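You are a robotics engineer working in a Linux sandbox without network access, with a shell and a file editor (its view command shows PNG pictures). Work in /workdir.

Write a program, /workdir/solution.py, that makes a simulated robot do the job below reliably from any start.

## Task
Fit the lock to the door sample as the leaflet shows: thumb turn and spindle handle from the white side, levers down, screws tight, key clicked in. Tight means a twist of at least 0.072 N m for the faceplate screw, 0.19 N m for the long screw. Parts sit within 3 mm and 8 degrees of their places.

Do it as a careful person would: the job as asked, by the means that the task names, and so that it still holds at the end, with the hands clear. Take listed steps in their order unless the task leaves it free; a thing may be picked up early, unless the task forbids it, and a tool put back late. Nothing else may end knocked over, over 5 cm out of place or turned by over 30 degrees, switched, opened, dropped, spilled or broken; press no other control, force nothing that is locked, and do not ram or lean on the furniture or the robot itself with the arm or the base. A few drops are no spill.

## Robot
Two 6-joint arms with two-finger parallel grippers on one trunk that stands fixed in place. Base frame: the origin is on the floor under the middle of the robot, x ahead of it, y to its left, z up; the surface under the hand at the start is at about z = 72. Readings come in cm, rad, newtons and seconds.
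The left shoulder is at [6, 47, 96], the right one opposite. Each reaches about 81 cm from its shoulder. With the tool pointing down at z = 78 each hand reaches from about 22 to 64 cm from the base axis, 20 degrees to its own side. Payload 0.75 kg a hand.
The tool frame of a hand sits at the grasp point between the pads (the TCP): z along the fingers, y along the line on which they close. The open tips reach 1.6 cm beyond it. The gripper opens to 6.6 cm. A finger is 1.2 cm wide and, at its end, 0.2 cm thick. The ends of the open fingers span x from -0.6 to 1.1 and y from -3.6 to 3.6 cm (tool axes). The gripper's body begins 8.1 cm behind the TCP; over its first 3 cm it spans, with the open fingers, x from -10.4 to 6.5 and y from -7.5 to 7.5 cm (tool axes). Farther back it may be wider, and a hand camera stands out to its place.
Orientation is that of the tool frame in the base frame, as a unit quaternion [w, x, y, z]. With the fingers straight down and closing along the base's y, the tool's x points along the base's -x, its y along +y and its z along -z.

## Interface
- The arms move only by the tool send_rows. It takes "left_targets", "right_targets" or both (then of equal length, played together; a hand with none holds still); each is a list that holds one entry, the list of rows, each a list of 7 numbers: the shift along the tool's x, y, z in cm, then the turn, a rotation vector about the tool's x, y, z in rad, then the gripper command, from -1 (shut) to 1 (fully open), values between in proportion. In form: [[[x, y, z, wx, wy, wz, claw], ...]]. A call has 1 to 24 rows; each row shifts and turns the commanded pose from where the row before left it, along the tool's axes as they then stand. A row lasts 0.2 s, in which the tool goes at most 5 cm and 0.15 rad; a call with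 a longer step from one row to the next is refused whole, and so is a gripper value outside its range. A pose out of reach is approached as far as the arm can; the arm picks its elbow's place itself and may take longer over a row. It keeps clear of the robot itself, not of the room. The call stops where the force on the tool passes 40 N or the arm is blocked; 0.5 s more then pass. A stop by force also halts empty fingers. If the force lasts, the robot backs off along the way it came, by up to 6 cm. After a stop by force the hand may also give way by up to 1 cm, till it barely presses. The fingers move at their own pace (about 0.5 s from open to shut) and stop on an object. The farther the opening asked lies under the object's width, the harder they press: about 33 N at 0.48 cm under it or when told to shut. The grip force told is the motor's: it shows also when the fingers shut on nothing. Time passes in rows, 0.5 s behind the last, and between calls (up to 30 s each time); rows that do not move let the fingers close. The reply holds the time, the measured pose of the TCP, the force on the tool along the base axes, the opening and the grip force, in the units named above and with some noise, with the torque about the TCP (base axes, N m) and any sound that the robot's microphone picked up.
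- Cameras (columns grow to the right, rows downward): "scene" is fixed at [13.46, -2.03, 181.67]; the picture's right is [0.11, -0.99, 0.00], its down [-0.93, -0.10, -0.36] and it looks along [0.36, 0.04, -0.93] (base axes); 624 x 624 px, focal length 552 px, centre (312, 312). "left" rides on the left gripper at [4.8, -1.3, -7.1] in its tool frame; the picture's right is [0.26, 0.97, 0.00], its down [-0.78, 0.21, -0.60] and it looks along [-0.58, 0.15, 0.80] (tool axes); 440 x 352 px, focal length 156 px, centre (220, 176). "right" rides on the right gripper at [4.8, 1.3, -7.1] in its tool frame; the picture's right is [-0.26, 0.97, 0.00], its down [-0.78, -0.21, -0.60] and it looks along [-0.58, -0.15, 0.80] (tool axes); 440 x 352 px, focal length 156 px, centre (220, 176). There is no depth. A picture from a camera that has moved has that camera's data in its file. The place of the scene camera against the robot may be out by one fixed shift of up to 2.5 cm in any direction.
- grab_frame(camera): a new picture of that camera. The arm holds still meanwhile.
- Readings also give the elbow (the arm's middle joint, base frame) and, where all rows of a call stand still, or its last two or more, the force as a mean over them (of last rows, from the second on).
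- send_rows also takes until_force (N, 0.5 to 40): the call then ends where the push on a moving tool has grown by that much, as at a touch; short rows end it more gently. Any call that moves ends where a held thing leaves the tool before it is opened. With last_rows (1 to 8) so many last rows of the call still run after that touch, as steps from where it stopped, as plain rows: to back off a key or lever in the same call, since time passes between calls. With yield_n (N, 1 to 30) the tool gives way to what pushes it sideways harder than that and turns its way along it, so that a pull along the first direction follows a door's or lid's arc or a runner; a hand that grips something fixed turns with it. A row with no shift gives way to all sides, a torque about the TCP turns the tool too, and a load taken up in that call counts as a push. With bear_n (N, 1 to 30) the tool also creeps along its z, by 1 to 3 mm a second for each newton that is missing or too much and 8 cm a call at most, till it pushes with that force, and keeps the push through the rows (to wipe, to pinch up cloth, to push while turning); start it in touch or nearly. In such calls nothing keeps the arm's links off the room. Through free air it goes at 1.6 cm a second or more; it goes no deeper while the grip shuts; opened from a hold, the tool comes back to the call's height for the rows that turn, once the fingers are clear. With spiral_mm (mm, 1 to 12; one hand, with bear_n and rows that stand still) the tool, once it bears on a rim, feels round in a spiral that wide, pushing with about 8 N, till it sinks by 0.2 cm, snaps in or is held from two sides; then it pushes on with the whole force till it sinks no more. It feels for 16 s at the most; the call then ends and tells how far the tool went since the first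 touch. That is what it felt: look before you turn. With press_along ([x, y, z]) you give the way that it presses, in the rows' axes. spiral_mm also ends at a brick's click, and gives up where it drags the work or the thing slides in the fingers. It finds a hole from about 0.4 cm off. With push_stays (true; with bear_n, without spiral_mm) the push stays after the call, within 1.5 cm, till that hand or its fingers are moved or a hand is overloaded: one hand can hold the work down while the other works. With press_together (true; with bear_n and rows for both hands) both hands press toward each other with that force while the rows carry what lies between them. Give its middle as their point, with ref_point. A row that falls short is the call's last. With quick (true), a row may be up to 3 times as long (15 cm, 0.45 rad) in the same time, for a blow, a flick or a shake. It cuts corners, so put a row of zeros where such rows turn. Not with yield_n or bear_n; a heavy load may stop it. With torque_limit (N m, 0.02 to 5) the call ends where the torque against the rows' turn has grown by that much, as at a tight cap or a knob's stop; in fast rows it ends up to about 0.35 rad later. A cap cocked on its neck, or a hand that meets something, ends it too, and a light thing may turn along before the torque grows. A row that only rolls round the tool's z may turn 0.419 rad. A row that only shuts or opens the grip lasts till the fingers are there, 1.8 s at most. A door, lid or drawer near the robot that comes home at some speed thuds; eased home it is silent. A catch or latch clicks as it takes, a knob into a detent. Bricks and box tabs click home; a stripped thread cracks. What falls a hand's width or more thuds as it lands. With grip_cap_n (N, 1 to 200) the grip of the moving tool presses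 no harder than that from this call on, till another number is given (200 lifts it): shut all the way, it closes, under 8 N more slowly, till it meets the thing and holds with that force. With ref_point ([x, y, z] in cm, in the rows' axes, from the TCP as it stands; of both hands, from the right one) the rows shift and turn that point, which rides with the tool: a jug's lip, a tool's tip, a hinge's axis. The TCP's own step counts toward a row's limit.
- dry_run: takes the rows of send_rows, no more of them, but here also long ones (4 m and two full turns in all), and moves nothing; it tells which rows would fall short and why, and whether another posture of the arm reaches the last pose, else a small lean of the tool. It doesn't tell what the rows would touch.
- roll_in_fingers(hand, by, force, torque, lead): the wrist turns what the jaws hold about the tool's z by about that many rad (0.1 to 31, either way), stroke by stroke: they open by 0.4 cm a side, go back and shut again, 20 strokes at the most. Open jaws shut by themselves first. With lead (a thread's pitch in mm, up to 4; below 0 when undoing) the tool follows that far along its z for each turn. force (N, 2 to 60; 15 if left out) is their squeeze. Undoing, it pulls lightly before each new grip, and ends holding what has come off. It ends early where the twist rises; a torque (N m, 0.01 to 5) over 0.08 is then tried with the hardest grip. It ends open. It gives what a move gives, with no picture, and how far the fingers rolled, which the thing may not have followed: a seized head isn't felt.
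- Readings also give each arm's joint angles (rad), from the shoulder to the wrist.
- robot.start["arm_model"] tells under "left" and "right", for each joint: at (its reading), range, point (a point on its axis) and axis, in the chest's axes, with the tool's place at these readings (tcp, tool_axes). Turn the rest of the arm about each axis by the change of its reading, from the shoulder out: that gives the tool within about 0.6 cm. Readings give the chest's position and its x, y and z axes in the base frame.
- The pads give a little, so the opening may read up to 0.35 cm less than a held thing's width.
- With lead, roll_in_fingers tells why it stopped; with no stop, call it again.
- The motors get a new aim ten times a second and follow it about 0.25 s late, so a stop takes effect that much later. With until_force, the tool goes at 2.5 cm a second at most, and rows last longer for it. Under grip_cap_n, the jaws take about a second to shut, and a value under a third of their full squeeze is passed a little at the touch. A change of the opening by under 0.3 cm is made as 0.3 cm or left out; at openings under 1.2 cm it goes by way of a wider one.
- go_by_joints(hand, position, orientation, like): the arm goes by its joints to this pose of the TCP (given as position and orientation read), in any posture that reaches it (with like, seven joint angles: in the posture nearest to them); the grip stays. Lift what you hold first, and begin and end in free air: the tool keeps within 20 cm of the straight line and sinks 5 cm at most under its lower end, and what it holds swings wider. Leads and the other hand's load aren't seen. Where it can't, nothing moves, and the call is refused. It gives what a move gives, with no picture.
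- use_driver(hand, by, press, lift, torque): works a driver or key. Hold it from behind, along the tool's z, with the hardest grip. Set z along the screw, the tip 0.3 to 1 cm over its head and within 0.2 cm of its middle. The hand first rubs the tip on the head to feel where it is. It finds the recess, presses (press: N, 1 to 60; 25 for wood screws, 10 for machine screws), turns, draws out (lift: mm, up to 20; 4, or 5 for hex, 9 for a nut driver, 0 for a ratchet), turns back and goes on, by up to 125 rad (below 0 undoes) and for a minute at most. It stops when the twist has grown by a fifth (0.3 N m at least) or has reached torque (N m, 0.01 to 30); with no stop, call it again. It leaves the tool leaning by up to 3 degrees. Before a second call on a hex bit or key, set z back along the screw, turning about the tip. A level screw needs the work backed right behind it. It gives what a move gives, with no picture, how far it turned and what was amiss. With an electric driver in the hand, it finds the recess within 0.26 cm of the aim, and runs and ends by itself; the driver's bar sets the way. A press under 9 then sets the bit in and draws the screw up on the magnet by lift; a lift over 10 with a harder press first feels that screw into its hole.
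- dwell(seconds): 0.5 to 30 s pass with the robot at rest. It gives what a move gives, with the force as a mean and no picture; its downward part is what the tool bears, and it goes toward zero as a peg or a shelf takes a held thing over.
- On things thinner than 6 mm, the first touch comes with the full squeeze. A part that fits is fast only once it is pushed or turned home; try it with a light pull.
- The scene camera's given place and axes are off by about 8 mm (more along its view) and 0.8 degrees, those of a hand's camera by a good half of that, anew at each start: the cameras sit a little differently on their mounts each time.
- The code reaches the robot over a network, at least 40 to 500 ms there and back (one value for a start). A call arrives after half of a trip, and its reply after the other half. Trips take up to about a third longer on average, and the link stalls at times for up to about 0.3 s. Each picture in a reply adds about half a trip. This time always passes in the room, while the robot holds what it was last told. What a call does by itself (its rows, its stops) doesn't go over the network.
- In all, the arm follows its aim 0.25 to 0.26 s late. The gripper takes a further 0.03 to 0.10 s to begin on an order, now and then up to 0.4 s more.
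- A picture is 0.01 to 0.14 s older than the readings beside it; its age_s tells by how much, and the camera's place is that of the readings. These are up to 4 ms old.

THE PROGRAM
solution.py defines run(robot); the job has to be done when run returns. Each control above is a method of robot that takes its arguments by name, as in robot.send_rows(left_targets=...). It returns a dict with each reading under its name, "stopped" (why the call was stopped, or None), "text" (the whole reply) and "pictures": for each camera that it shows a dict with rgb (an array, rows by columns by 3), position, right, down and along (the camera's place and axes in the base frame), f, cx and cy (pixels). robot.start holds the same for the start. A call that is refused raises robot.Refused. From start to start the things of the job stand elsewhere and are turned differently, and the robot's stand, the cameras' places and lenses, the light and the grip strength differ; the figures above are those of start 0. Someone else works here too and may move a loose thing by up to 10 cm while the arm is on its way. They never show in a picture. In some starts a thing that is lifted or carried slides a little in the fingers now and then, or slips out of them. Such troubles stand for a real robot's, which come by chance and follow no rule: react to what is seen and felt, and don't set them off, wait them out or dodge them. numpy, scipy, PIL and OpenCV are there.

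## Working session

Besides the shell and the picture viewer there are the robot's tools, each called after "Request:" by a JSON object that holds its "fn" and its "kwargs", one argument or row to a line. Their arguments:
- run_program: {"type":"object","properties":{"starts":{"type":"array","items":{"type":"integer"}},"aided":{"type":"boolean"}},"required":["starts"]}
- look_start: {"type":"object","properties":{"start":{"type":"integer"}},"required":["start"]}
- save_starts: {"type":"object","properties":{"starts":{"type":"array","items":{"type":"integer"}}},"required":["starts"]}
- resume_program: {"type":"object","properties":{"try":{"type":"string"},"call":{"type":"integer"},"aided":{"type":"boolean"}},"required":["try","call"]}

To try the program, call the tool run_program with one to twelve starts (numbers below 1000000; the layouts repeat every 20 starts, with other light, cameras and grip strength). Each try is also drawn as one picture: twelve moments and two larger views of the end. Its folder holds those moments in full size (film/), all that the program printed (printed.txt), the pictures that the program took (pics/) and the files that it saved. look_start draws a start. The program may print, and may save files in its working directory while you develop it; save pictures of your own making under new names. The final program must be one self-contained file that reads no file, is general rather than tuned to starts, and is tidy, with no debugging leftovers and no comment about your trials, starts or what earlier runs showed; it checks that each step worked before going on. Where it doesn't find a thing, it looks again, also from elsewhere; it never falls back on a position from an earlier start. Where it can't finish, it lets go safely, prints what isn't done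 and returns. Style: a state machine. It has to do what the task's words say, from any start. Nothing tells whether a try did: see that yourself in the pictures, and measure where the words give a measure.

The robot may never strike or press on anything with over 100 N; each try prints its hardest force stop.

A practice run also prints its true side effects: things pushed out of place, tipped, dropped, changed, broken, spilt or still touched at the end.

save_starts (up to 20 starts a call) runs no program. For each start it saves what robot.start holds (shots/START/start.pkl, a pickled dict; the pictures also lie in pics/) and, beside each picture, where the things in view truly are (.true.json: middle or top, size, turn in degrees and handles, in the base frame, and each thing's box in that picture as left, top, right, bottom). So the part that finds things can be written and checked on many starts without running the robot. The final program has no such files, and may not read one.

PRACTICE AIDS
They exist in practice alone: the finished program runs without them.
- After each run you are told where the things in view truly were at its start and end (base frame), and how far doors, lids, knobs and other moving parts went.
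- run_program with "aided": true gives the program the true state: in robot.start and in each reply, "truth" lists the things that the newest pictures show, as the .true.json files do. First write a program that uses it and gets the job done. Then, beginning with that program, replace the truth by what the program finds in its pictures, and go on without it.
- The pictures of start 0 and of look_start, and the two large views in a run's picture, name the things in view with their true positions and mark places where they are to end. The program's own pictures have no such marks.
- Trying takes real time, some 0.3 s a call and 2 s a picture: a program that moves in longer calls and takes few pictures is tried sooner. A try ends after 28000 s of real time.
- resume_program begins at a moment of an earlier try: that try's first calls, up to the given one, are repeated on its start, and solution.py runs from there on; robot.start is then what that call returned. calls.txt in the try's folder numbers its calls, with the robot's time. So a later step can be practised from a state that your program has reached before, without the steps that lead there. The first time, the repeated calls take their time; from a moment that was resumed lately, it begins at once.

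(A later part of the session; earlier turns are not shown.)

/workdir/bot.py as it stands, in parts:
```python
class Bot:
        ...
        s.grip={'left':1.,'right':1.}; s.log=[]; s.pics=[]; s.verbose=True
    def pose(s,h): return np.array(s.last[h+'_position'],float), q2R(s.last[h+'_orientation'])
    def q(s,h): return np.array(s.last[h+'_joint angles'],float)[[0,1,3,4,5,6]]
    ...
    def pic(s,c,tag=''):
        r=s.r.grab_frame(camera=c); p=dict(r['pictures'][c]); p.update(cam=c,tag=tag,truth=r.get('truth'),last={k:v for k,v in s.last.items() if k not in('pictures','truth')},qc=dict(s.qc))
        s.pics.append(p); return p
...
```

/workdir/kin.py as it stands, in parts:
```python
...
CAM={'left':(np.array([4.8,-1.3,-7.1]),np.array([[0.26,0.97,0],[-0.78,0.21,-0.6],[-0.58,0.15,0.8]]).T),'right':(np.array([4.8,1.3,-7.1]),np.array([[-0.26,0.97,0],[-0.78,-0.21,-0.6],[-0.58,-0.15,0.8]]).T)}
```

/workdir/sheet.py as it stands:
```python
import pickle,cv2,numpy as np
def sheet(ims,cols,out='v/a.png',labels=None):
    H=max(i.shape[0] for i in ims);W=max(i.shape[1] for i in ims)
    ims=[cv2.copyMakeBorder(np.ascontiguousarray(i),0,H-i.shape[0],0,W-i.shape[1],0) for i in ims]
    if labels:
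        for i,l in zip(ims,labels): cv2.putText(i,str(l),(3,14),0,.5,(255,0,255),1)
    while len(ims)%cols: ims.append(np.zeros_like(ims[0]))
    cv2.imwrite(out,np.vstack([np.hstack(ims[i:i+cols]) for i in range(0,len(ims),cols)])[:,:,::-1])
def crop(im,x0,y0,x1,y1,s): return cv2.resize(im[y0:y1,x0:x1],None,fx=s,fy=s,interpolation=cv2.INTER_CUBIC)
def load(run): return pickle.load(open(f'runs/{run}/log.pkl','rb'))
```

View /workdir/v/a.png

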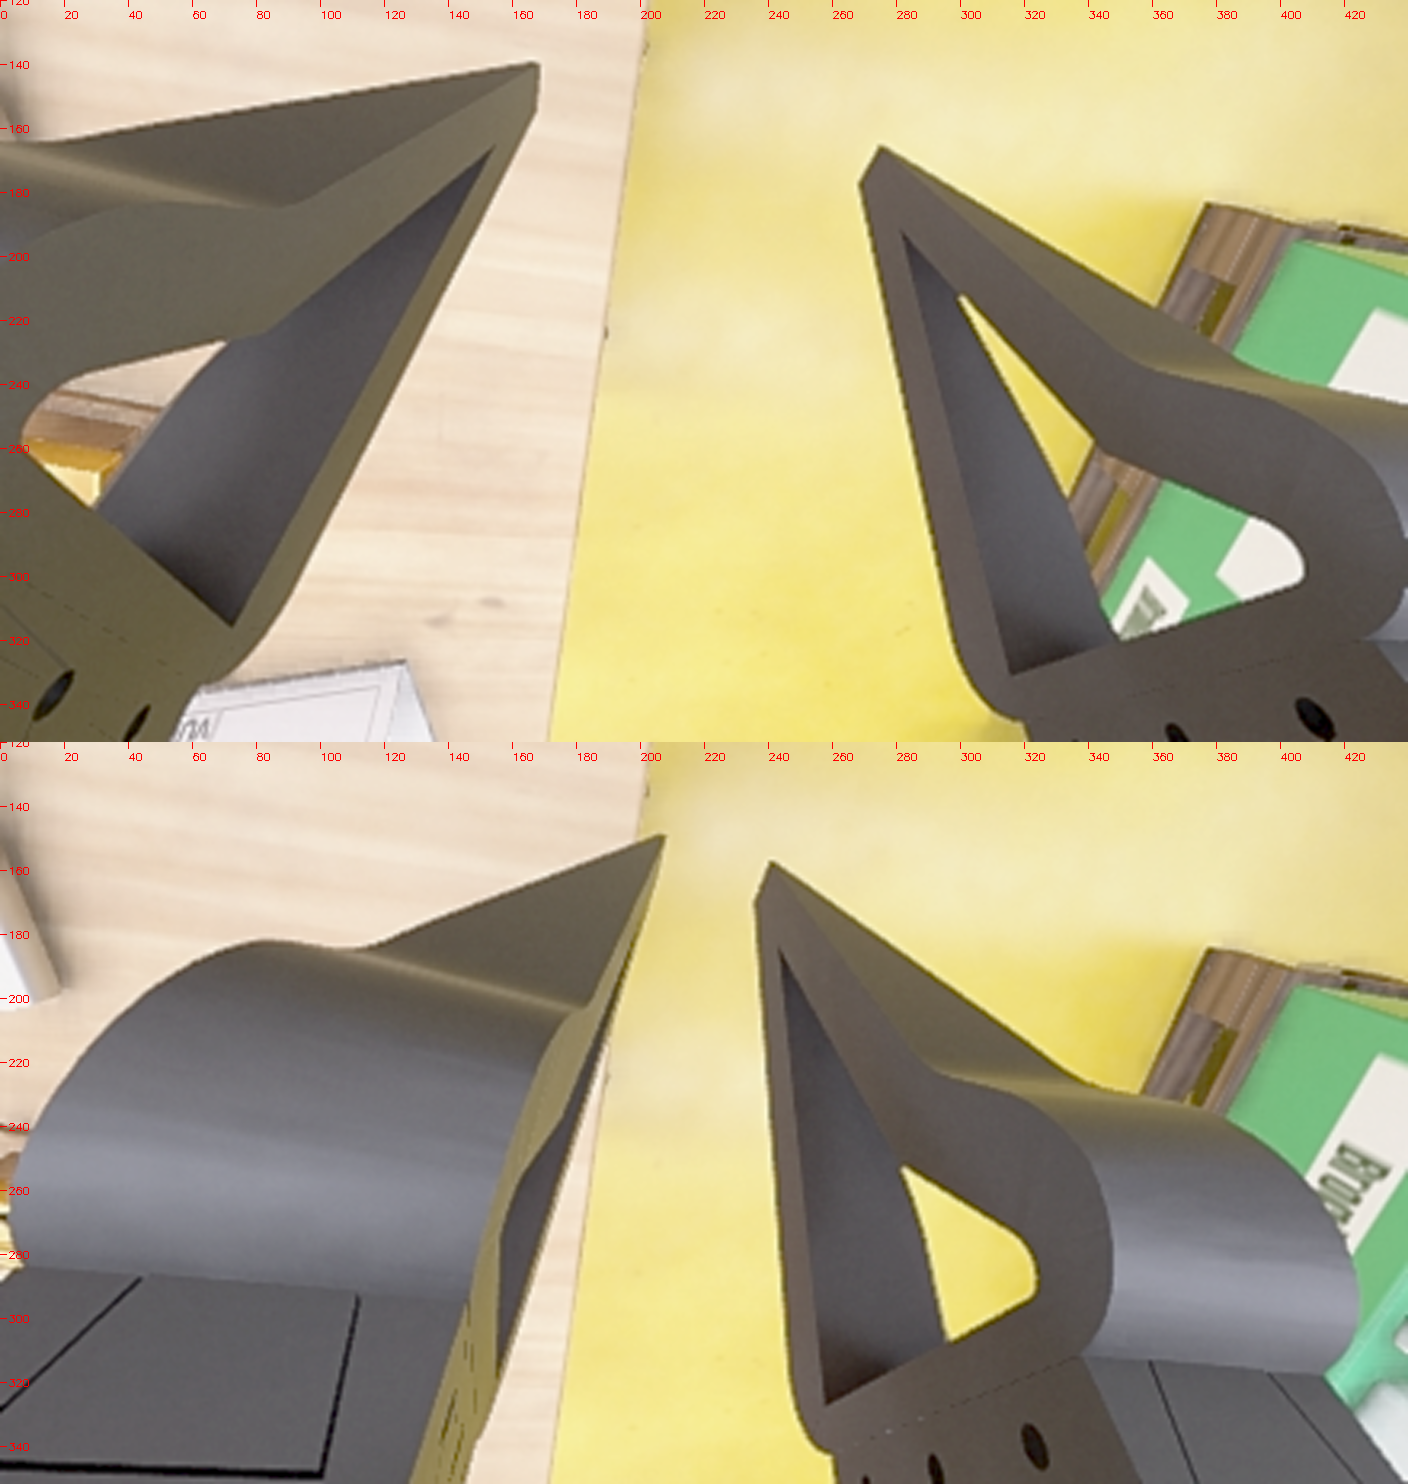

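```bash
cd /workdir; mkdir -p src; cat > src/10_geometry.py <<'E'
import cv2
import numpy as np
from scipy.optimize import least_squares
from scipy.spatial.transform import Rotation

# ----------------------------------------------------------------------------
# Geometry. Lengths are in cm, poses are 4 x 4 matrices.
# ----------------------------------------------------------------------------

X, Y, Z = np.eye(3)
DEG = np.pi / 180
BENCH = 72.0


def unit(v):
    v = np.asarray(v, float)
    return v / np.maximum(np.linalg.norm(v, axis=-1, keepdims=True), 1e-9)


def turn(vector):
    """The rotation matrix of a rotation vector."""
    return cv2.Rodrigues(np.array(vector, float))[0]


def turn_vector(matrix):
    return Rotation.from_matrix(matrix).as_rotvec()


def pose(position=(0, 0, 0), rotation=None):
    result = np.eye(4)
    result[:3, 3] = position
    if rotation is not None:
        result[:3, :3] = rotation
    return result


def inverse(p):
    return pose(-p[:3, :3].T @ p[:3, 3], p[:3, :3].T)


def place(p, points):
    return np.asarray(points, float) @ p[:3, :3].T + p[:3, 3]


def axes(z, x):
    """The rotation whose z is along z and whose x is as near to x as that allows."""
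    z = unit(z)
    x = unit(np.asarray(x, float) - z * np.dot(x, z))
    return np.column_stack([x, np.cross(z, x), z])


def nudged(p, step):
    """The pose shifted by step[:3] and turned about its own origin by step[3:]."""
    return pose(p[:3, 3] + step[:3], turn(step[3:]) @ p[:3, :3])


def shifted(p, shift):
    return pose(p[:3, 3] + shift, p[:3, :3])


def difference(a, b):
    """The step that takes pose b to pose a."""
    return np.r_[a[:3, 3] - b[:3, 3], turn_vector(a[:3, :3] @ b[:3, :3].T)]


def heading(p):
    return np.arctan2(p[1, 0], p[0, 0])


def cross_matrix(v):
    return np.array([[0, -v[2], v[1]], [v[2], 0, -v[0]], [-v[1], v[0], 0]])


def carry(lever):
    """Maps a step at one point of a body to the step at the point `lever` away."""
    result = np.eye(6)
    result[:3, 3:] = -cross_matrix(lever)
    return result


def doubt(shift, angle, rotation=None, lever=(0, 0, 0)):
    """Covariance of a step: cm and degrees along given axes, at `lever` from the pivot."""
    basis = np.diag(np.r_[np.ones(3) * shift, np.ones(3) * angle * DEG] + 1e-5)
    if rotation is not None:
        basis = np.kron(np.eye(2), rotation) @ basis
    basis = carry(lever) @ basis
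    return basis @ basis.T
E
cat > src/20_shape.py <<'E'


# ----------------------------------------------------------------------------
# Shapes: the edges that a camera sees of a thing, and the solids that hide them.
# ----------------------------------------------------------------------------

# What changes across an edge, from inside to outside, in (light, red - blue, red - green).
ANY, DARK, GREY, WARM, RED, BRIGHT = range(6)
CUES = np.array([[0, 0, 0], [1, 0, 0], [0, 1, 0], [0, -1, 0], [0, 0, -1], [-1, 0, 0]], np.float32)


class Shape:
    STEP = 0.2

    def __init__(self):
        self.marks = np.zeros((0, 18))   # point, tangent, two face normals, outward, cue, weight, length
        self.rods = np.zeros((0, 10))    # centre, tangent, radius, cue, weight, length
        self.solids = []                 # (pose, half sizes, is it round about its z)

    def mark(self, points, tangents, faces, outward, cue, weight, length):
        rows = np.zeros((len(points), 18))
        for i, part in enumerate((points, tangents, faces[0], faces[1], outward)):
            rows[:, 3 * i:3 * i + 3] = part
        rows[:, 15:] = cue, weight, length
        self.marks = np.vstack([self.marks, rows])

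    def spaced(self, a, b):
        a, b = np.array(a, float), np.array(b, float)
        length = np.linalg.norm(b - a)
        count = max(2, int(length / self.STEP + 0.3))
        return a + (np.arange(count)[:, None] + 0.5) / count * (b - a), unit(b - a), length / count

    def edge(self, a, b, face, other, cue=ANY, weight=1.0):
        """A straight edge between two faces."""
        points, tangent, length = self.spaced(a, b)
        self.mark(points, tangent, (face, other), unit(np.add(face, other)), cue, weight, length)

    def border(self, a, b, face, outward, cue=ANY, weight=1.0):
        """A straight border of a patch or hole that lies in a face."""
        points, tangent, length = self.spaced(a, b)
        self.mark(points, tangent, (face, face), outward, cue, weight, length)

    def outline(self, corners, face, cue=ANY, weight=1.0, closed=True):
        corners = np.array(corners, float)
        for a, b in list(zip(corners, np.roll(corners, -1, 0)))[:None if closed else -1]:
            outward = unit(np.cross(b - a, face))
            self.border(a, b, face, outward * np.sign(outward @ (a - corners.mean(0))), cue, weight)

    def ring(self, centre, face, radius, cue=DARK, weight=1.0, rim=False, arc=np.pi):
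        """A round hole in a face or, with rim, the rim of a round end; arc counts from x."""
        frame = axes(face, X if abs(face[0]) < 0.9 else Y)
        count = max(12, int(2 * arc * radius / self.STEP * 1.5))
        angles = ((np.arange(count) + 0.5) / count * 2 - 1) * arc
        outward = np.outer(np.cos(angles), frame[:, 0]) + np.outer(np.sin(angles), frame[:, 1])
        self.mark(np.add(centre, radius * outward), np.cross(face, outward),
                  (face, outward if rim else face), unit(outward + face) if rim else outward,
                  cue, weight, 2 * arc * radius / count)

    def box(self, low, high):
        low, high = np.minimum(low, high), np.maximum(low, high)
        self.solids.append((pose((low + high) / 2), (high - low) / 2, False))

    def block(self, low, high, cue=ANY, weight=1.0, without=(), rounding=0.0):
        """A box with its edges, but for those of the faces whose normals are in `without`."""
        low, high = np.minimum(low, high), np.maximum(low, high)
        self.box(low + 0.3 * rounding, high - 0.3 * rounding)
        low, high = low + rounding, high - rounding
        for along in range(3):
            i, j = (along + 1) % 3, (along + 2) % 3
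            for si, sj in ((-1, -1), (-1, 1), (1, -1), (1, 1)):
                faces = si * np.eye(3)[i], sj * np.eye(3)[j]
                if any(face @ normal > 0.5 for face in faces for normal in without):
                    continue
                a = np.where(faces[0] + faces[1] > 0, high, low)
                b = np.where(np.eye(3)[along] > 0, high, a)
                if rounding:
                    self.rod(a, b, rounding, cue, weight, solid=False)
                else:
                    self.edge(a, b, *faces, cue, weight)

    def rod(self, a, b, radius, cue=ANY, weight=1.0, solid=True):
        """A round bar, whose outline depends on where it is seen from."""
        points, tangent, length = self.spaced(a, b)
        rows = np.zeros((len(points), 10))
        rows[:, :3], rows[:, 3:6], rows[:, 6:] = points, tangent, (radius, cue, weight, length)
        self.rods = np.vstack([self.rods, rows])
        if solid:
            frame = axes(tangent, X if abs(tangent[0]) < 0.9 else Y)
            half = np.array([radius, radius, length * len(points) / 2])
            self.solids.append((pose(points.mean(0), frame), half, True))

    def joined(self, other, where):
        """This shape together with another that sits at a pose in it."""
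        result, marks, rods = Shape(), other.marks.copy(), other.rods.copy()
        for rows, vectors in ((marks, 5), (rods, 2)):
            for i in range(vectors):
                rows[:, 3 * i:3 * i + 3] = rows[:, 3 * i:3 * i + 3] @ where[:3, :3].T
            rows[:, :3] += where[:3, 3]
        result.marks, result.rods = np.vstack([self.marks, marks]), np.vstack([self.rods, rods])
        result.solids = self.solids + other.solids_at(where)
        return result

    def solids_at(self, where):
        return [(where @ frame, half, is_round) for frame, half, is_round in self.solids]

    def edges_from(self, eye):
        """Rows of point, tangent, outward, cue, weight, length; and which of them face the eye."""
        m, r = self.marks, self.rods
        view = unit(eye - m[:, :3])
        one, two = (view * m[:, 6:9]).sum(1), (view * m[:, 9:12]).sum(1)
        flat = (m[:, 6:9] == m[:, 9:12]).all(1)
        crease = ~flat & (np.minimum(one, two) > 0.05)
        rows = [np.column_stack([m[:, :6], m[:, 12:15], np.where(crease, ANY, m[:, 15]),
                                 m[:, 16] * np.where(crease, 0.4, 1.0), m[:, 17]])]
        facing = [np.maximum(one, two) > np.where(flat, 0.2, 0.03)]
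        across = eye - r[:, :3]
        across -= r[:, 3:6] * (across * r[:, 3:6]).sum(1, keepdims=True)
        lean = np.minimum(r[:, 6:7] / (np.linalg.norm(across, axis=1, keepdims=True) + 1e-9), 1.0)
        for side in (-1, 1):
            outward = lean * unit(across) + side * np.sqrt(1 - lean ** 2) * np.cross(r[:, 3:6], unit(across))
            rows.append(np.column_stack([r[:, :3] + r[:, 6:7] * outward, r[:, 3:6], outward, r[:, 7:]]))
            facing.append(lean[:, 0] < 0.8)
        return np.vstack(rows), np.concatenate(facing)


def hidden(eye, points, solids, inset=0.02):
    """Which of the points lie behind one of the solids."""
    result = np.zeros(len(points), bool)
    for frame, half, is_round in solids:
        half = half - inset
        start = (eye - frame[:3, 3]) @ frame[:3, :3]
        ray = (points - eye) @ frame[:3, :3] + 1e-12
        first, last = (-half - start) / ray, (half - start) / ray
        enter, leave = np.minimum(first, last).max(1), np.maximum(first, last).min(1)
        if is_round:
            a, b = (ray[:, :2] ** 2).sum(1), ray[:, :2] @ start[:2]
            root = np.sqrt(np.maximum(b * b - a * (start[:2] @ start[:2] - half[0] ** 2), 0))
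            enter, leave = np.maximum(enter, (-b - root) / a), np.minimum(leave, (root - b) / a)
        result |= np.maximum(enter, 0) < np.minimum(leave, 1)
    return result
E
cat > src/40_vision.py <<'E'


# ----------------------------------------------------------------------------
# Vision: fitting shapes to the edges of a picture.
# ----------------------------------------------------------------------------

class Picture:
    """A picture, the pose of its camera, and the part of it that the fingers leave free."""
    TURNS = 16

    def __init__(self, data, camera):
        self.rgb = np.asarray(data["rgb"], np.float32)
        self.camera = camera
        self.f, self.centre = data["f"], np.array([data["cx"], data["cy"]]) - 0.5
        self.free = np.ones(self.rgb.shape[:2], bool)
        red, green, blue = np.moveaxis(self.rgb, 2, 0)
        light = (red + green + blue) / 3
        self.gain = 130 / (cv2.GaussianBlur(light, (0, 0), 5) + 40)
        self.channels = cv2.GaussianBlur(np.dstack([light, 1.2 * (red - blue), 1.2 * (red - green)]), (0, 0), 0.6)
        smooth = cv2.GaussianBlur(self.channels, (0, 0), 0.7)
        self.slopes = [cv2.Sobel(smooth, cv2.CV_32F, dx, 1 - dx, scale=0.125) * self.gain[..., None] for dx in (1, 0)]
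        self.maps = {}

    @property
    def eye(self):
        return self.camera[:3, 3]

    def project(self, points):
        local = (points - self.eye) @ self.camera[:3, :3]
        depth = np.maximum(local[..., 2], 0.3)
        return self.centre + self.f * local[..., :2] / depth[..., None], depth

    def ray(self, pixel):
        return self.camera[:3, :3] @ np.r_[(np.asarray(pixel) - self.centre) / self.f, 1.0]

    def shows(self, pixels, border=3):
        height, width = self.free.shape
        u, v = np.round(pixels[..., 0]).astype(int), np.round(pixels[..., 1]).astype(int)
        inside = (u >= border) & (u < width - border) & (v >= border) & (v < height - border)
        return inside & self.free[np.clip(v, 0, height - 1), np.clip(u, 0, width - 1)]

    def cover(self, points, margin):
        """Marks the hull of the points as hidden."""
        blind = np.zeros(self.free.shape, np.uint8)
        cv2.fillConvexPoly(blind, cv2.convexHull(self.project(points)[0].astype(np.int32)), 1)
        self.free &= cv2.dilate(blind, np.ones((2 * margin + 1,) * 2, np.uint8)) == 0

    @staticmethod
    def strength(slope, cue):
        """How much a slope across an edge looks like the expected one, from 0 to 1."""
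        size = np.sqrt((slope ** 2).sum(-1))
        signed = np.maximum(1.2 * (slope * CUES[cue]).sum(-1), 0.3 * size)
        return np.where(cue == ANY, size, signed)

    def edge_maps(self, cue, sector, spreads):
        """For one kind and direction of edge: how near such an edge is, at several spreads."""
        if (cue, sector) not in self.maps:
            c, s = np.cos(2 * np.pi * sector / self.TURNS), np.sin(2 * np.pi * sector / self.TURNS)
            across = self.slopes[0] * np.float32(c) + self.slopes[1] * np.float32(s)
            along = self.slopes[1] * np.float32(c) - self.slopes[0] * np.float32(s)
            value = self.strength(across, cue) - np.sqrt((along ** 2).sum(-1)) - 1
            value = np.maximum(value, 0).astype(np.float32)
            peak = cv2.dilate(value, np.ones((3, 3), np.uint8))
            value = value / (peak + 5) * value / (peak + 1e-3)
            value[~self.free] = 0.25
            layers = []
            for spread in spreads:
                wide = cv2.dilate(value, np.ones((2 * (spread // 2) + 1,) * 2, np.uint8))
                layers.append((255 * cv2.blur(wide, (spread | 1,) * 2)).astype(np.uint8))
            self.maps[cue, sector] = np.array(layers)
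        return self.maps[cue, sector]


class Sighting:
    """The edge points that a picture should show of a shape at a pose."""

    def __init__(self, picture, shape, where, solids=()):
        self.picture, self.origin = picture, where[:3, 3]
        rotation = where[:3, :3]
        rows, keep = shape.edges_from(place(inverse(where), picture.eye))
        points = place(where, rows[:, :3])
        pixels, depth = picture.project(points)
        keep &= (depth > 1.5) & picture.shows(pixels)
        keep[keep] = ~hidden(picture.eye, points[keep], shape.solids_at(where) + list(solids))
        self.index = np.flatnonzero(keep)
        rows, self.points, self.pixels = rows[keep], points[keep], pixels[keep]
        ahead = (np.eye(3)[:2] * picture.f - (self.pixels - picture.centre)[..., None] * Z) / depth[keep, None, None]
        ahead = ahead @ picture.camera[:3, :3].T
        self.flow = np.concatenate([ahead, np.cross((self.points - self.origin)[:, None], ahead)], 2)
        tangent = np.einsum("nij,nj->ni", ahead, rows[:, 3:6] @ rotation.T)
        outward = np.einsum("nij,nj->ni", ahead, rows[:, 6:9] @ rotation.T)
        self.normals = unit(tangent[:, ::-1] * [1, -1])
        self.normals[(self.normals * outward).sum(1) < 0] *= -1
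        self.cues = rows[:, 9].astype(int)
        self.weights = rows[:, 10] * np.minimum(np.linalg.norm(tangent, axis=1) * rows[:, 11] / 3, 1.5)
        self.across = np.einsum("ni,nij->nj", self.normals, self.flow)

    def search(self, covariance, rng, count=3):
        """The steps within the covariance that best lay the points on edges, best first."""
        spreads = (15, 9, 5, 3, 1)
        share = np.cumsum(self.weights) / self.weights.sum()
        chosen = np.searchsorted(share, (np.arange(200) + 0.5) / 200)
        angles = np.arctan2(self.normals[chosen, 1], self.normals[chosen, 0])
        sectors = np.round(angles / (2 * np.pi) * Picture.TURNS).astype(int) % Picture.TURNS
        sectors = np.where(self.cues[chosen] == ANY, sectors % (Picture.TURNS // 2), sectors)
        kinds, kind = np.unique(self.cues[chosen] * Picture.TURNS + sectors, return_inverse=True)
        maps = np.array([self.picture.edge_maps(*divmod(k, Picture.TURNS), spreads) for k in kinds])
        flow, across = self.flow[chosen].reshape(-1, 6), self.across[chosen]
        prior, metric = np.linalg.inv(covariance), across.T @ across / len(across)
        limit = np.array(maps.shape[:1:-1]) - 1
        steps = np.vstack([np.zeros(6), rng.normal(size=(5000, 6)) @ np.linalg.cholesky(covariance).T * 1.2])
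        reach = np.sqrt(np.trace(metric @ covariance))
        for level, spread in enumerate(spreads):
            if spread > 2 * reach + 3:
                continue
            for _ in range(2):
                pixels = self.pixels[chosen] + (steps @ flow.T).reshape(len(steps), -1, 2)
                u, v = np.moveaxis(np.clip(pixels + 0.5, 0, limit).astype(np.int32), 2, 0)
                score = maps[kind, level, v, u].mean(1) / 255 - 0.002 * ((steps @ prior) * steps).sum(1)
                best = self.distinct(steps[np.argsort(-score)[:600]], metric, 0.3 * spread, 100)
                scatter = np.linalg.cholesky(np.linalg.inv(prior * 4 + metric * 6 / (0.5 * spread + 0.5) ** 2))
                steps = np.vstack([best, np.repeat(best, 2000 // len(best), 0)])
                steps[len(best):] += rng.normal(size=(len(steps) - len(best), 6)) @ scatter.T
        return self.distinct(best, metric, 1.5, count)

    @staticmethod
    def distinct(steps, metric, apart, count):
        """The first steps that differ from each other by so many pixels."""
        inner = steps @ metric @ steps.T
        near = np.diag(inner)[:, None] + np.diag(inner) - 2 * inner < apart ** 2
        left, taken = np.ones(len(steps), bool), []
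        while left.any() and len(taken) < count:
            taken.append(left.argmax())
            left &= ~near[taken[-1]]
        return steps[taken]

    def measure(self, reach):
        """For each point: how far off the nearest fitting edge is, in pixels, and how clear."""
        offsets = np.arange(-reach - 1, reach + 1.01, 0.5)
        line = self.pixels[:, None] + offsets[:, None] * self.normals[:, None]
        side = (self.normals[:, ::-1] * [1, -1])[:, None]
        profile = sum(cv2.remap(self.picture.channels, (line + k * side).astype(np.float32), None, cv2.INTER_CUBIC,
                                borderMode=cv2.BORDER_REPLICATE) for k in (-1, 0, 1)) / 3
        u, v = np.round(self.pixels).astype(int).T
        slope = (profile[:, 2:] - profile[:, :-2]) * self.picture.gain[v, u, None, None]
        value = Picture.strength(slope, self.cues[:, None])
        before, here, after = value[:, :-2], value[:, 1:-1], value[:, 2:]
        offsets = offsets[2:-2]
        merit = np.where((here > before) & (here >= after), here, 0) * np.exp(-0.5 * (offsets / (0.6 * reach)) ** 2)
        rows, best = np.arange(len(value)), merit.argmax(1)
        before, here, after = before[rows, best], here[rows, best], after[rows, best]
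        offset = offsets[best] + np.clip(0.25 * (after - before) / (2 * here - before - after + 1e-6), -0.3, 0.3)
        clarity = np.where(merit[rows, best] > 0, here ** 2 / (here ** 2 + 36), 0)
        return offset, clarity


class Fit:
    """A shape's pose in a picture, what the picture tells of it, and the share of its edges found."""

    def __init__(self, where, information=None, support=0.0, extent=0.0):
        self.pose, self.support, self.extent = where, support, extent
        self.information = np.zeros((6, 6)) if information is None else information
        self.covariance = None


def refine(picture, shape, start, guess, covariance, solids):
    """Draws the shape from a start pose onto the nearest edges; guess and covariance are the prior."""
    prior, where, result = np.linalg.inv(covariance), start, Fit(start)
    for reach in (4, 3, 2, 2):
        sighting = Sighting(picture, shape, where, solids)
        if sighting.weights.sum() < 3:
            return Fit(guess)
        offset, clarity = sighting.measure(reach)
        step, back = np.zeros(6), difference(guess, where)
        for scale in (0.5, 0.35, 0.25, 0.25):
            agreement = 1 / (1 + ((offset - sighting.across @ step) / (scale * reach)) ** 2)
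            weighted = sighting.across.T * (sighting.weights * clarity * agreement)
            information = weighted @ sighting.across
            step = np.linalg.solve(information + prior, weighted @ offset + prior @ back)
        where = nudged(where, step)
        found = clarity * np.exp(-0.5 * ((offset - sighting.across @ step) / 0.8) ** 2)
        result = Fit(where, information, np.average(found, weights=sighting.weights), sighting.weights.sum())
    result.covariance = np.linalg.inv(result.information + prior)
    return result


def fit_shape(picture, shape, guess, covariance, solids=()):
    """The pose near the guess at which the shape fits the picture best."""
    rng, prior = np.random.default_rng(0), np.linalg.inv(covariance)

    def merit(fit):
        step = difference(fit.pose, guess)
        return fit.support - 0.003 * step @ prior @ step

    best = refine(picture, shape, guess, guess, covariance, solids)
    for narrowing in (1.0, 0.1):
        start = guess if narrowing == 1 else best.pose
        sighting = Sighting(picture, shape, start, solids)
        if sighting.weights.sum() < 3:
            break
        fits = [refine(picture, shape, nudged(start, step), guess, covariance, solids)
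                for step in sighting.search(covariance * narrowing, rng)]
        best = max(fits + [best], key=merit)
        if np.abs(sighting.across @ difference(best.pose, start)).max() < 6:
            break
    return best
E
cat > dev.py <<'E'
import glob,pickle,time,sys,os
for f in sorted(glob.glob('/workdir/src/[1-5]*.py')): exec(compile(open(f).read(),f,'exec'))
np.set_printoptions(precision=3, suppress=True, linewidth=170)
from sheet import *
def campose(p):
    R=np.column_stack([p['right'],p['down'],p['along']]); u,_,vt=np.linalg.svd(R); return pose(p['position'],u@vt)
def overlay(pic,items,s=3,box=None,pad=12):
    S=[Sighting(pic,sh,T) for sh,T in items]
    px=np.vstack([x.pixels for x in S]+[np.zeros((0,2))])
    H,W=pic.free.shape
    if box is None: box=(0,0,W,H) if len(px)==0 else (max(0,int(px[:,0].min())-pad),max(0,int(px[:,1].min())-pad),min(W,int(px[:,0].max())+pad),min(H,int(px[:,1].max())+pad))
    if s>20: s=s/max(box[2]-box[0],box[3]-box[1])
    im=crop(pic.rgb.astype(np.uint8),*box,s)
    for x in S:
        if len(x.pixels)==0: continue
        o,c=x.measure(2)
        for (u,v),oo,cc in zip(x.pixels,o,c):
            cv2.circle(im,(int(((u-box[0]+.5)*s-.5)*8),int(((v-box[1]+.5)*s-.5)*8)),8,(0,255,0) if abs(oo)<.8 and cc>.4 else (255,0,255),-1,cv2.LINE_AA,3)
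    return im
def bundle(build,P,names,obs,iters=6,sig=.15,poses=True):
    """obs: list of dict(pic,pose,cov,[args]); fits params and poses"""
    P=dict(P); P0=dict(P)
    for it in range(iters):
        n=len(names); A=np.eye(n)/sig**2; b=np.array([(P0[k]-P[k])/sig**2 for k in names]); keep=[]; cache={}
        reach=[4,3,3,2][min(it,3)]
        for o in obs:
            a=o.get('args',())
            if a not in cache: cache[a]=(build(P,*a),[build({**P,k:P[k]+1e-4},*a) for k in names])
            sh,alt=cache[a]; T=o['pose']; S=Sighting(o['pic'],sh,T,o.get('solids',()))
            if len(S.index)<10: continue
            off,cl=S.measure(reach); eye=place(inverse(T),o['pic'].eye); base=sh.edges_from(eye)[0]
            Jp=np.zeros((len(off),n))
            for k,s2 in enumerate(alt):
                r=s2.edges_from(eye)[0]
                if len(r)==len(base): Jp[:,k]=(S.across[:,:3]*((r[S.index,:3]-base[S.index,:3])@T[:3,:3].T)).sum(1)/1e-4
            w=S.weights*cl/(1+(off/(.3*reach))**2)
            pr=np.linalg.inv(o['cov']); H=S.across.T@(S.across*w[:,None])+pr; B=S.across.T@(Jp*w[:,None]); g=S.across.T@(w*off)+pr@difference(o.get('guess',T),T)
            A+=Jp.T@(Jp*w[:,None])-B.T@np.linalg.solve(H,B); b+=Jp.T@(w*off)-B.T@np.linalg.solve(H,g); keep.append((o,H,B,g))
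            o['support']=np.average(cl*np.exp(-.5*(off/.8)**2),weights=S.weights)
        d=np.linalg.solve(A,b)
        for k,x in zip(names,d): P[k]+=x
        for o,H,B,g in keep: o['pose']=nudged(o['pose'],np.linalg.solve(H,g-B@d))
    sd=np.sqrt(np.diag(np.linalg.inv(A)))
    print(' '.join('%s=%.3f(%.3f)'%(k,P[k],s) for k,s in zip(names,sd)))
    print('support',np.array([o.get('support',0) for o in obs]).round(2))
    return P
E
cat > t1.py <<'E'
from dev import *
from kin import CAM
cp,cR=CAM['left']; cp=np.array([4.83,-1.35,-7.06])
def ray(u,v): return unit(cR@[(u/3.2-220)/156,(v/3.2+120-176)/156,1])
obs={'A':[(3.3,881,146),(-3.3,539,64),(1,771,119),(-1,665,93)],'B':[(3.3,860,184),(-3.3,537,112),(1,755,161)],'C':[(3.3,902,231),(-3.3,495,145),(1,779,205)],'D':[(3.3,1010,675),(-3.3,234,627),(1,825,664)],'F':[(3.3,1140,366),(-3.3,295,206),(1,935,330),(-1,588,265)],'E':[(3.3,950,640),(-3.3,275,620),(1,793,660)],'H':[(3.3,1405,560),(1,1112,530)],'W':[(3.3,1100,450),(-3.3,265,335)]}
def res(x):
    r=[]
    for i,(k,l) in enumerate(obs.items()):
        for y,u,v in l:
            d=np.array([x[1+2*i],y,x[2+2*i]])-(cp+[0,x[0],0]); r+=list(unit(d)-ray(u,v))
    return r
s=least_squares(res,np.r_[0,np.tile([0,-1],len(obs))]); print(s.x[0],{k:s.x[1+2*i:3+2*i].round(2) for i,k in enumerate(obs)},np.abs(s.fun).max()*156)
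c=cp+[0,s.x[0],0]
for name,l in {'G+':[(3.3,1255,370),(1,1085,340)],'G-':[(-3.3,70,141),(-1,365,207)],'O+':[(1,1358,560)],'O-':[(-1,8,500)],'b':[(1,1325,632)]}.items():
    for y,u,v in l:
        d=ray(u,v); print(name,[(c+d*(xx-c[0])/d[0]-[0,y,0]).round(2) for xx in(1.5,2.,2.8)])
E
python3 t1.py
```

```text
0.10135124096887771 {'A': array([0.68, 0.97]), 'B': array([-0.29,  0.97]), 'C': array([ 0.29, -1.06]), 'D': array([-0.58, -6.14]), 'F': array([ 2.21, -4.7 ]), 'E': array([-1.33, -5.91]), 'H': array([ 2.83, -6.23]), 'W': array([ 1.37, -5.03])} 16.84437731979754
G+ [array([ 1.5 ,  2.78, -3.85]), array([ 2.  ,  1.68, -4.33]), array([ 2.8 , -0.08, -5.1 ])]
G+ [array([ 1.5 ,  2.79, -3.87]), array([ 2.  ,  2.04, -4.35]), array([ 2.8 ,  0.82, -5.11])]
G- [array([ 1.5 , -2.25, -3.75]), array([ 2.  , -1.6 , -4.25]), array([ 2.8 , -0.57, -5.04])]
G- [array([ 1.5 , -2.32, -3.87]), array([ 2.  , -2.01, -4.35]), array([ 2.8 , -1.51, -5.11])]
O+ [array([ 1.5 ,  4.06, -5.69]), array([ 2.  ,  3.11, -5.9 ]), array([ 2.8 ,  1.6 , -6.23])]
O- [array([ 1.5 , -2.71, -6.1 ]), array([ 2.  , -2.34, -6.25]), array([ 2.8 , -1.75, -6.48])]
b [array([ 1.5 ,  3.1 , -6.18]), array([ 2.  ,  2.29, -6.31]), array([ 2.8 ,  1.01, -6.52])]
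```

```bash
cd /workdir && ls -la . src runs v | head -150
```

```text
.:
total 88
drwxr-xr-x  8 agent agent  4096 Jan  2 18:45 .
drwxr-xr-x 22 root  root   4096 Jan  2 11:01 ..
-rw-r--r--  1 agent agent  5134 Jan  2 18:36 bot.py
-rw-r--r--  1 agent agent  2797 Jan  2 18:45 dev.py
-rw-r--r--  1 agent agent  2578 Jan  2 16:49 kin.py
-rw-r--r--  1 agent agent  1488 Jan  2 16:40 lib0.py
-rw-r--r--  1 agent agent  2490 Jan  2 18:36 main.py
-rw-r--r--  1 agent agent   710 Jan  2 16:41 mont.py
drwxr-xr-x  2 agent agent  4096 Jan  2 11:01 pics
drwxr-xr-x 11 agent agent  4096 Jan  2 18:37 runs
-rw-r--r--  1 agent agent   677 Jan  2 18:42 sheet.py
drwxr-xr-x 22 agent agent  4096 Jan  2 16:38 shots
-rw-r--r--  1 agent agent 10202 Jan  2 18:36 solution.py
drwxr-xr-x  2 agent agent  4096 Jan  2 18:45 src
drwxr-xr-x  3 agent agent  4096 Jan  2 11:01 start0
-rw-r--r--  1 agent agent  1166 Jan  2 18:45 t1.py
-rw-r--r--  1 agent agent   620 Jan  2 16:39 t_mont.py
drwxr-xr-x  2 agent agent  4096 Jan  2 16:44 v

runs:
total 44
drwxr-xr-x 11 agent agent 4096 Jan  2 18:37 .
drwxr-xr-x  8 agent agent 4096 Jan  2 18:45 ..
drwxr-xr-x  3 agent agent 4096 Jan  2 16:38 002_start1
drwxr-xr-x  4 agent agent 4096 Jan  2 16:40 003_start0
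drwxr-xr-x  4 agent agent 4096 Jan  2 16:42 004_start0
drwxr-xr-x  4 agent agent 4096 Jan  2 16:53 005_start0
drwxr-xr-x  4 agent agent 4096 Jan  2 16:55 006_start0
drwxr-xr-x  4 agent agent 4096 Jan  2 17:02 007_start0
drwxr-xr-x  4 agent agent 4096 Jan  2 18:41 008_start0
drwxr-xr-x  4 agent agent 4096 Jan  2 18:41 008_start11
drwxr-xr-x  4 agent agent 4096 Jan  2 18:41 008_start18

src:
total 32
drwxr-xr-x 2 agent agent  4096 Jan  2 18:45 .
drwxr-xr-x 8 agent agent  4096 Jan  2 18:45 ..
-rw-r--r-- 1 agent agent  2377 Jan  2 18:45 10_geometry.py
-rw-r--r-- 1 agent agent  7493 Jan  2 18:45 20_shape.py
-rw-r--r-- 1 agent agent 11296 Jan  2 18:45 40_vision.py

v:
total 15496
drwxr-xr-x 2 agent agent    4096 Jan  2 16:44 .
drwxr-xr-x 8 agent agent    4096 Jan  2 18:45 ..
-rw-r--r-- 1 agent agent 1663207 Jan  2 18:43 a.png
-rw-r--r-- 1 agent agent 1336130 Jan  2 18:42 b.png
-rw-r--r-- 1 agent agent 2573712 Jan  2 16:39 m0.png
-rw-r--r-- 1 agent agent 2631871 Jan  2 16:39 m1.png
-rw-r--r-- 1 agent agent 2619602 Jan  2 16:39 m2.png
-rw-r--r-- 1 agent agent 2534982 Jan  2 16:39 m3.png
-rw-r--r-- 1 agent agent 2482889 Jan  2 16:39 m4.png
```

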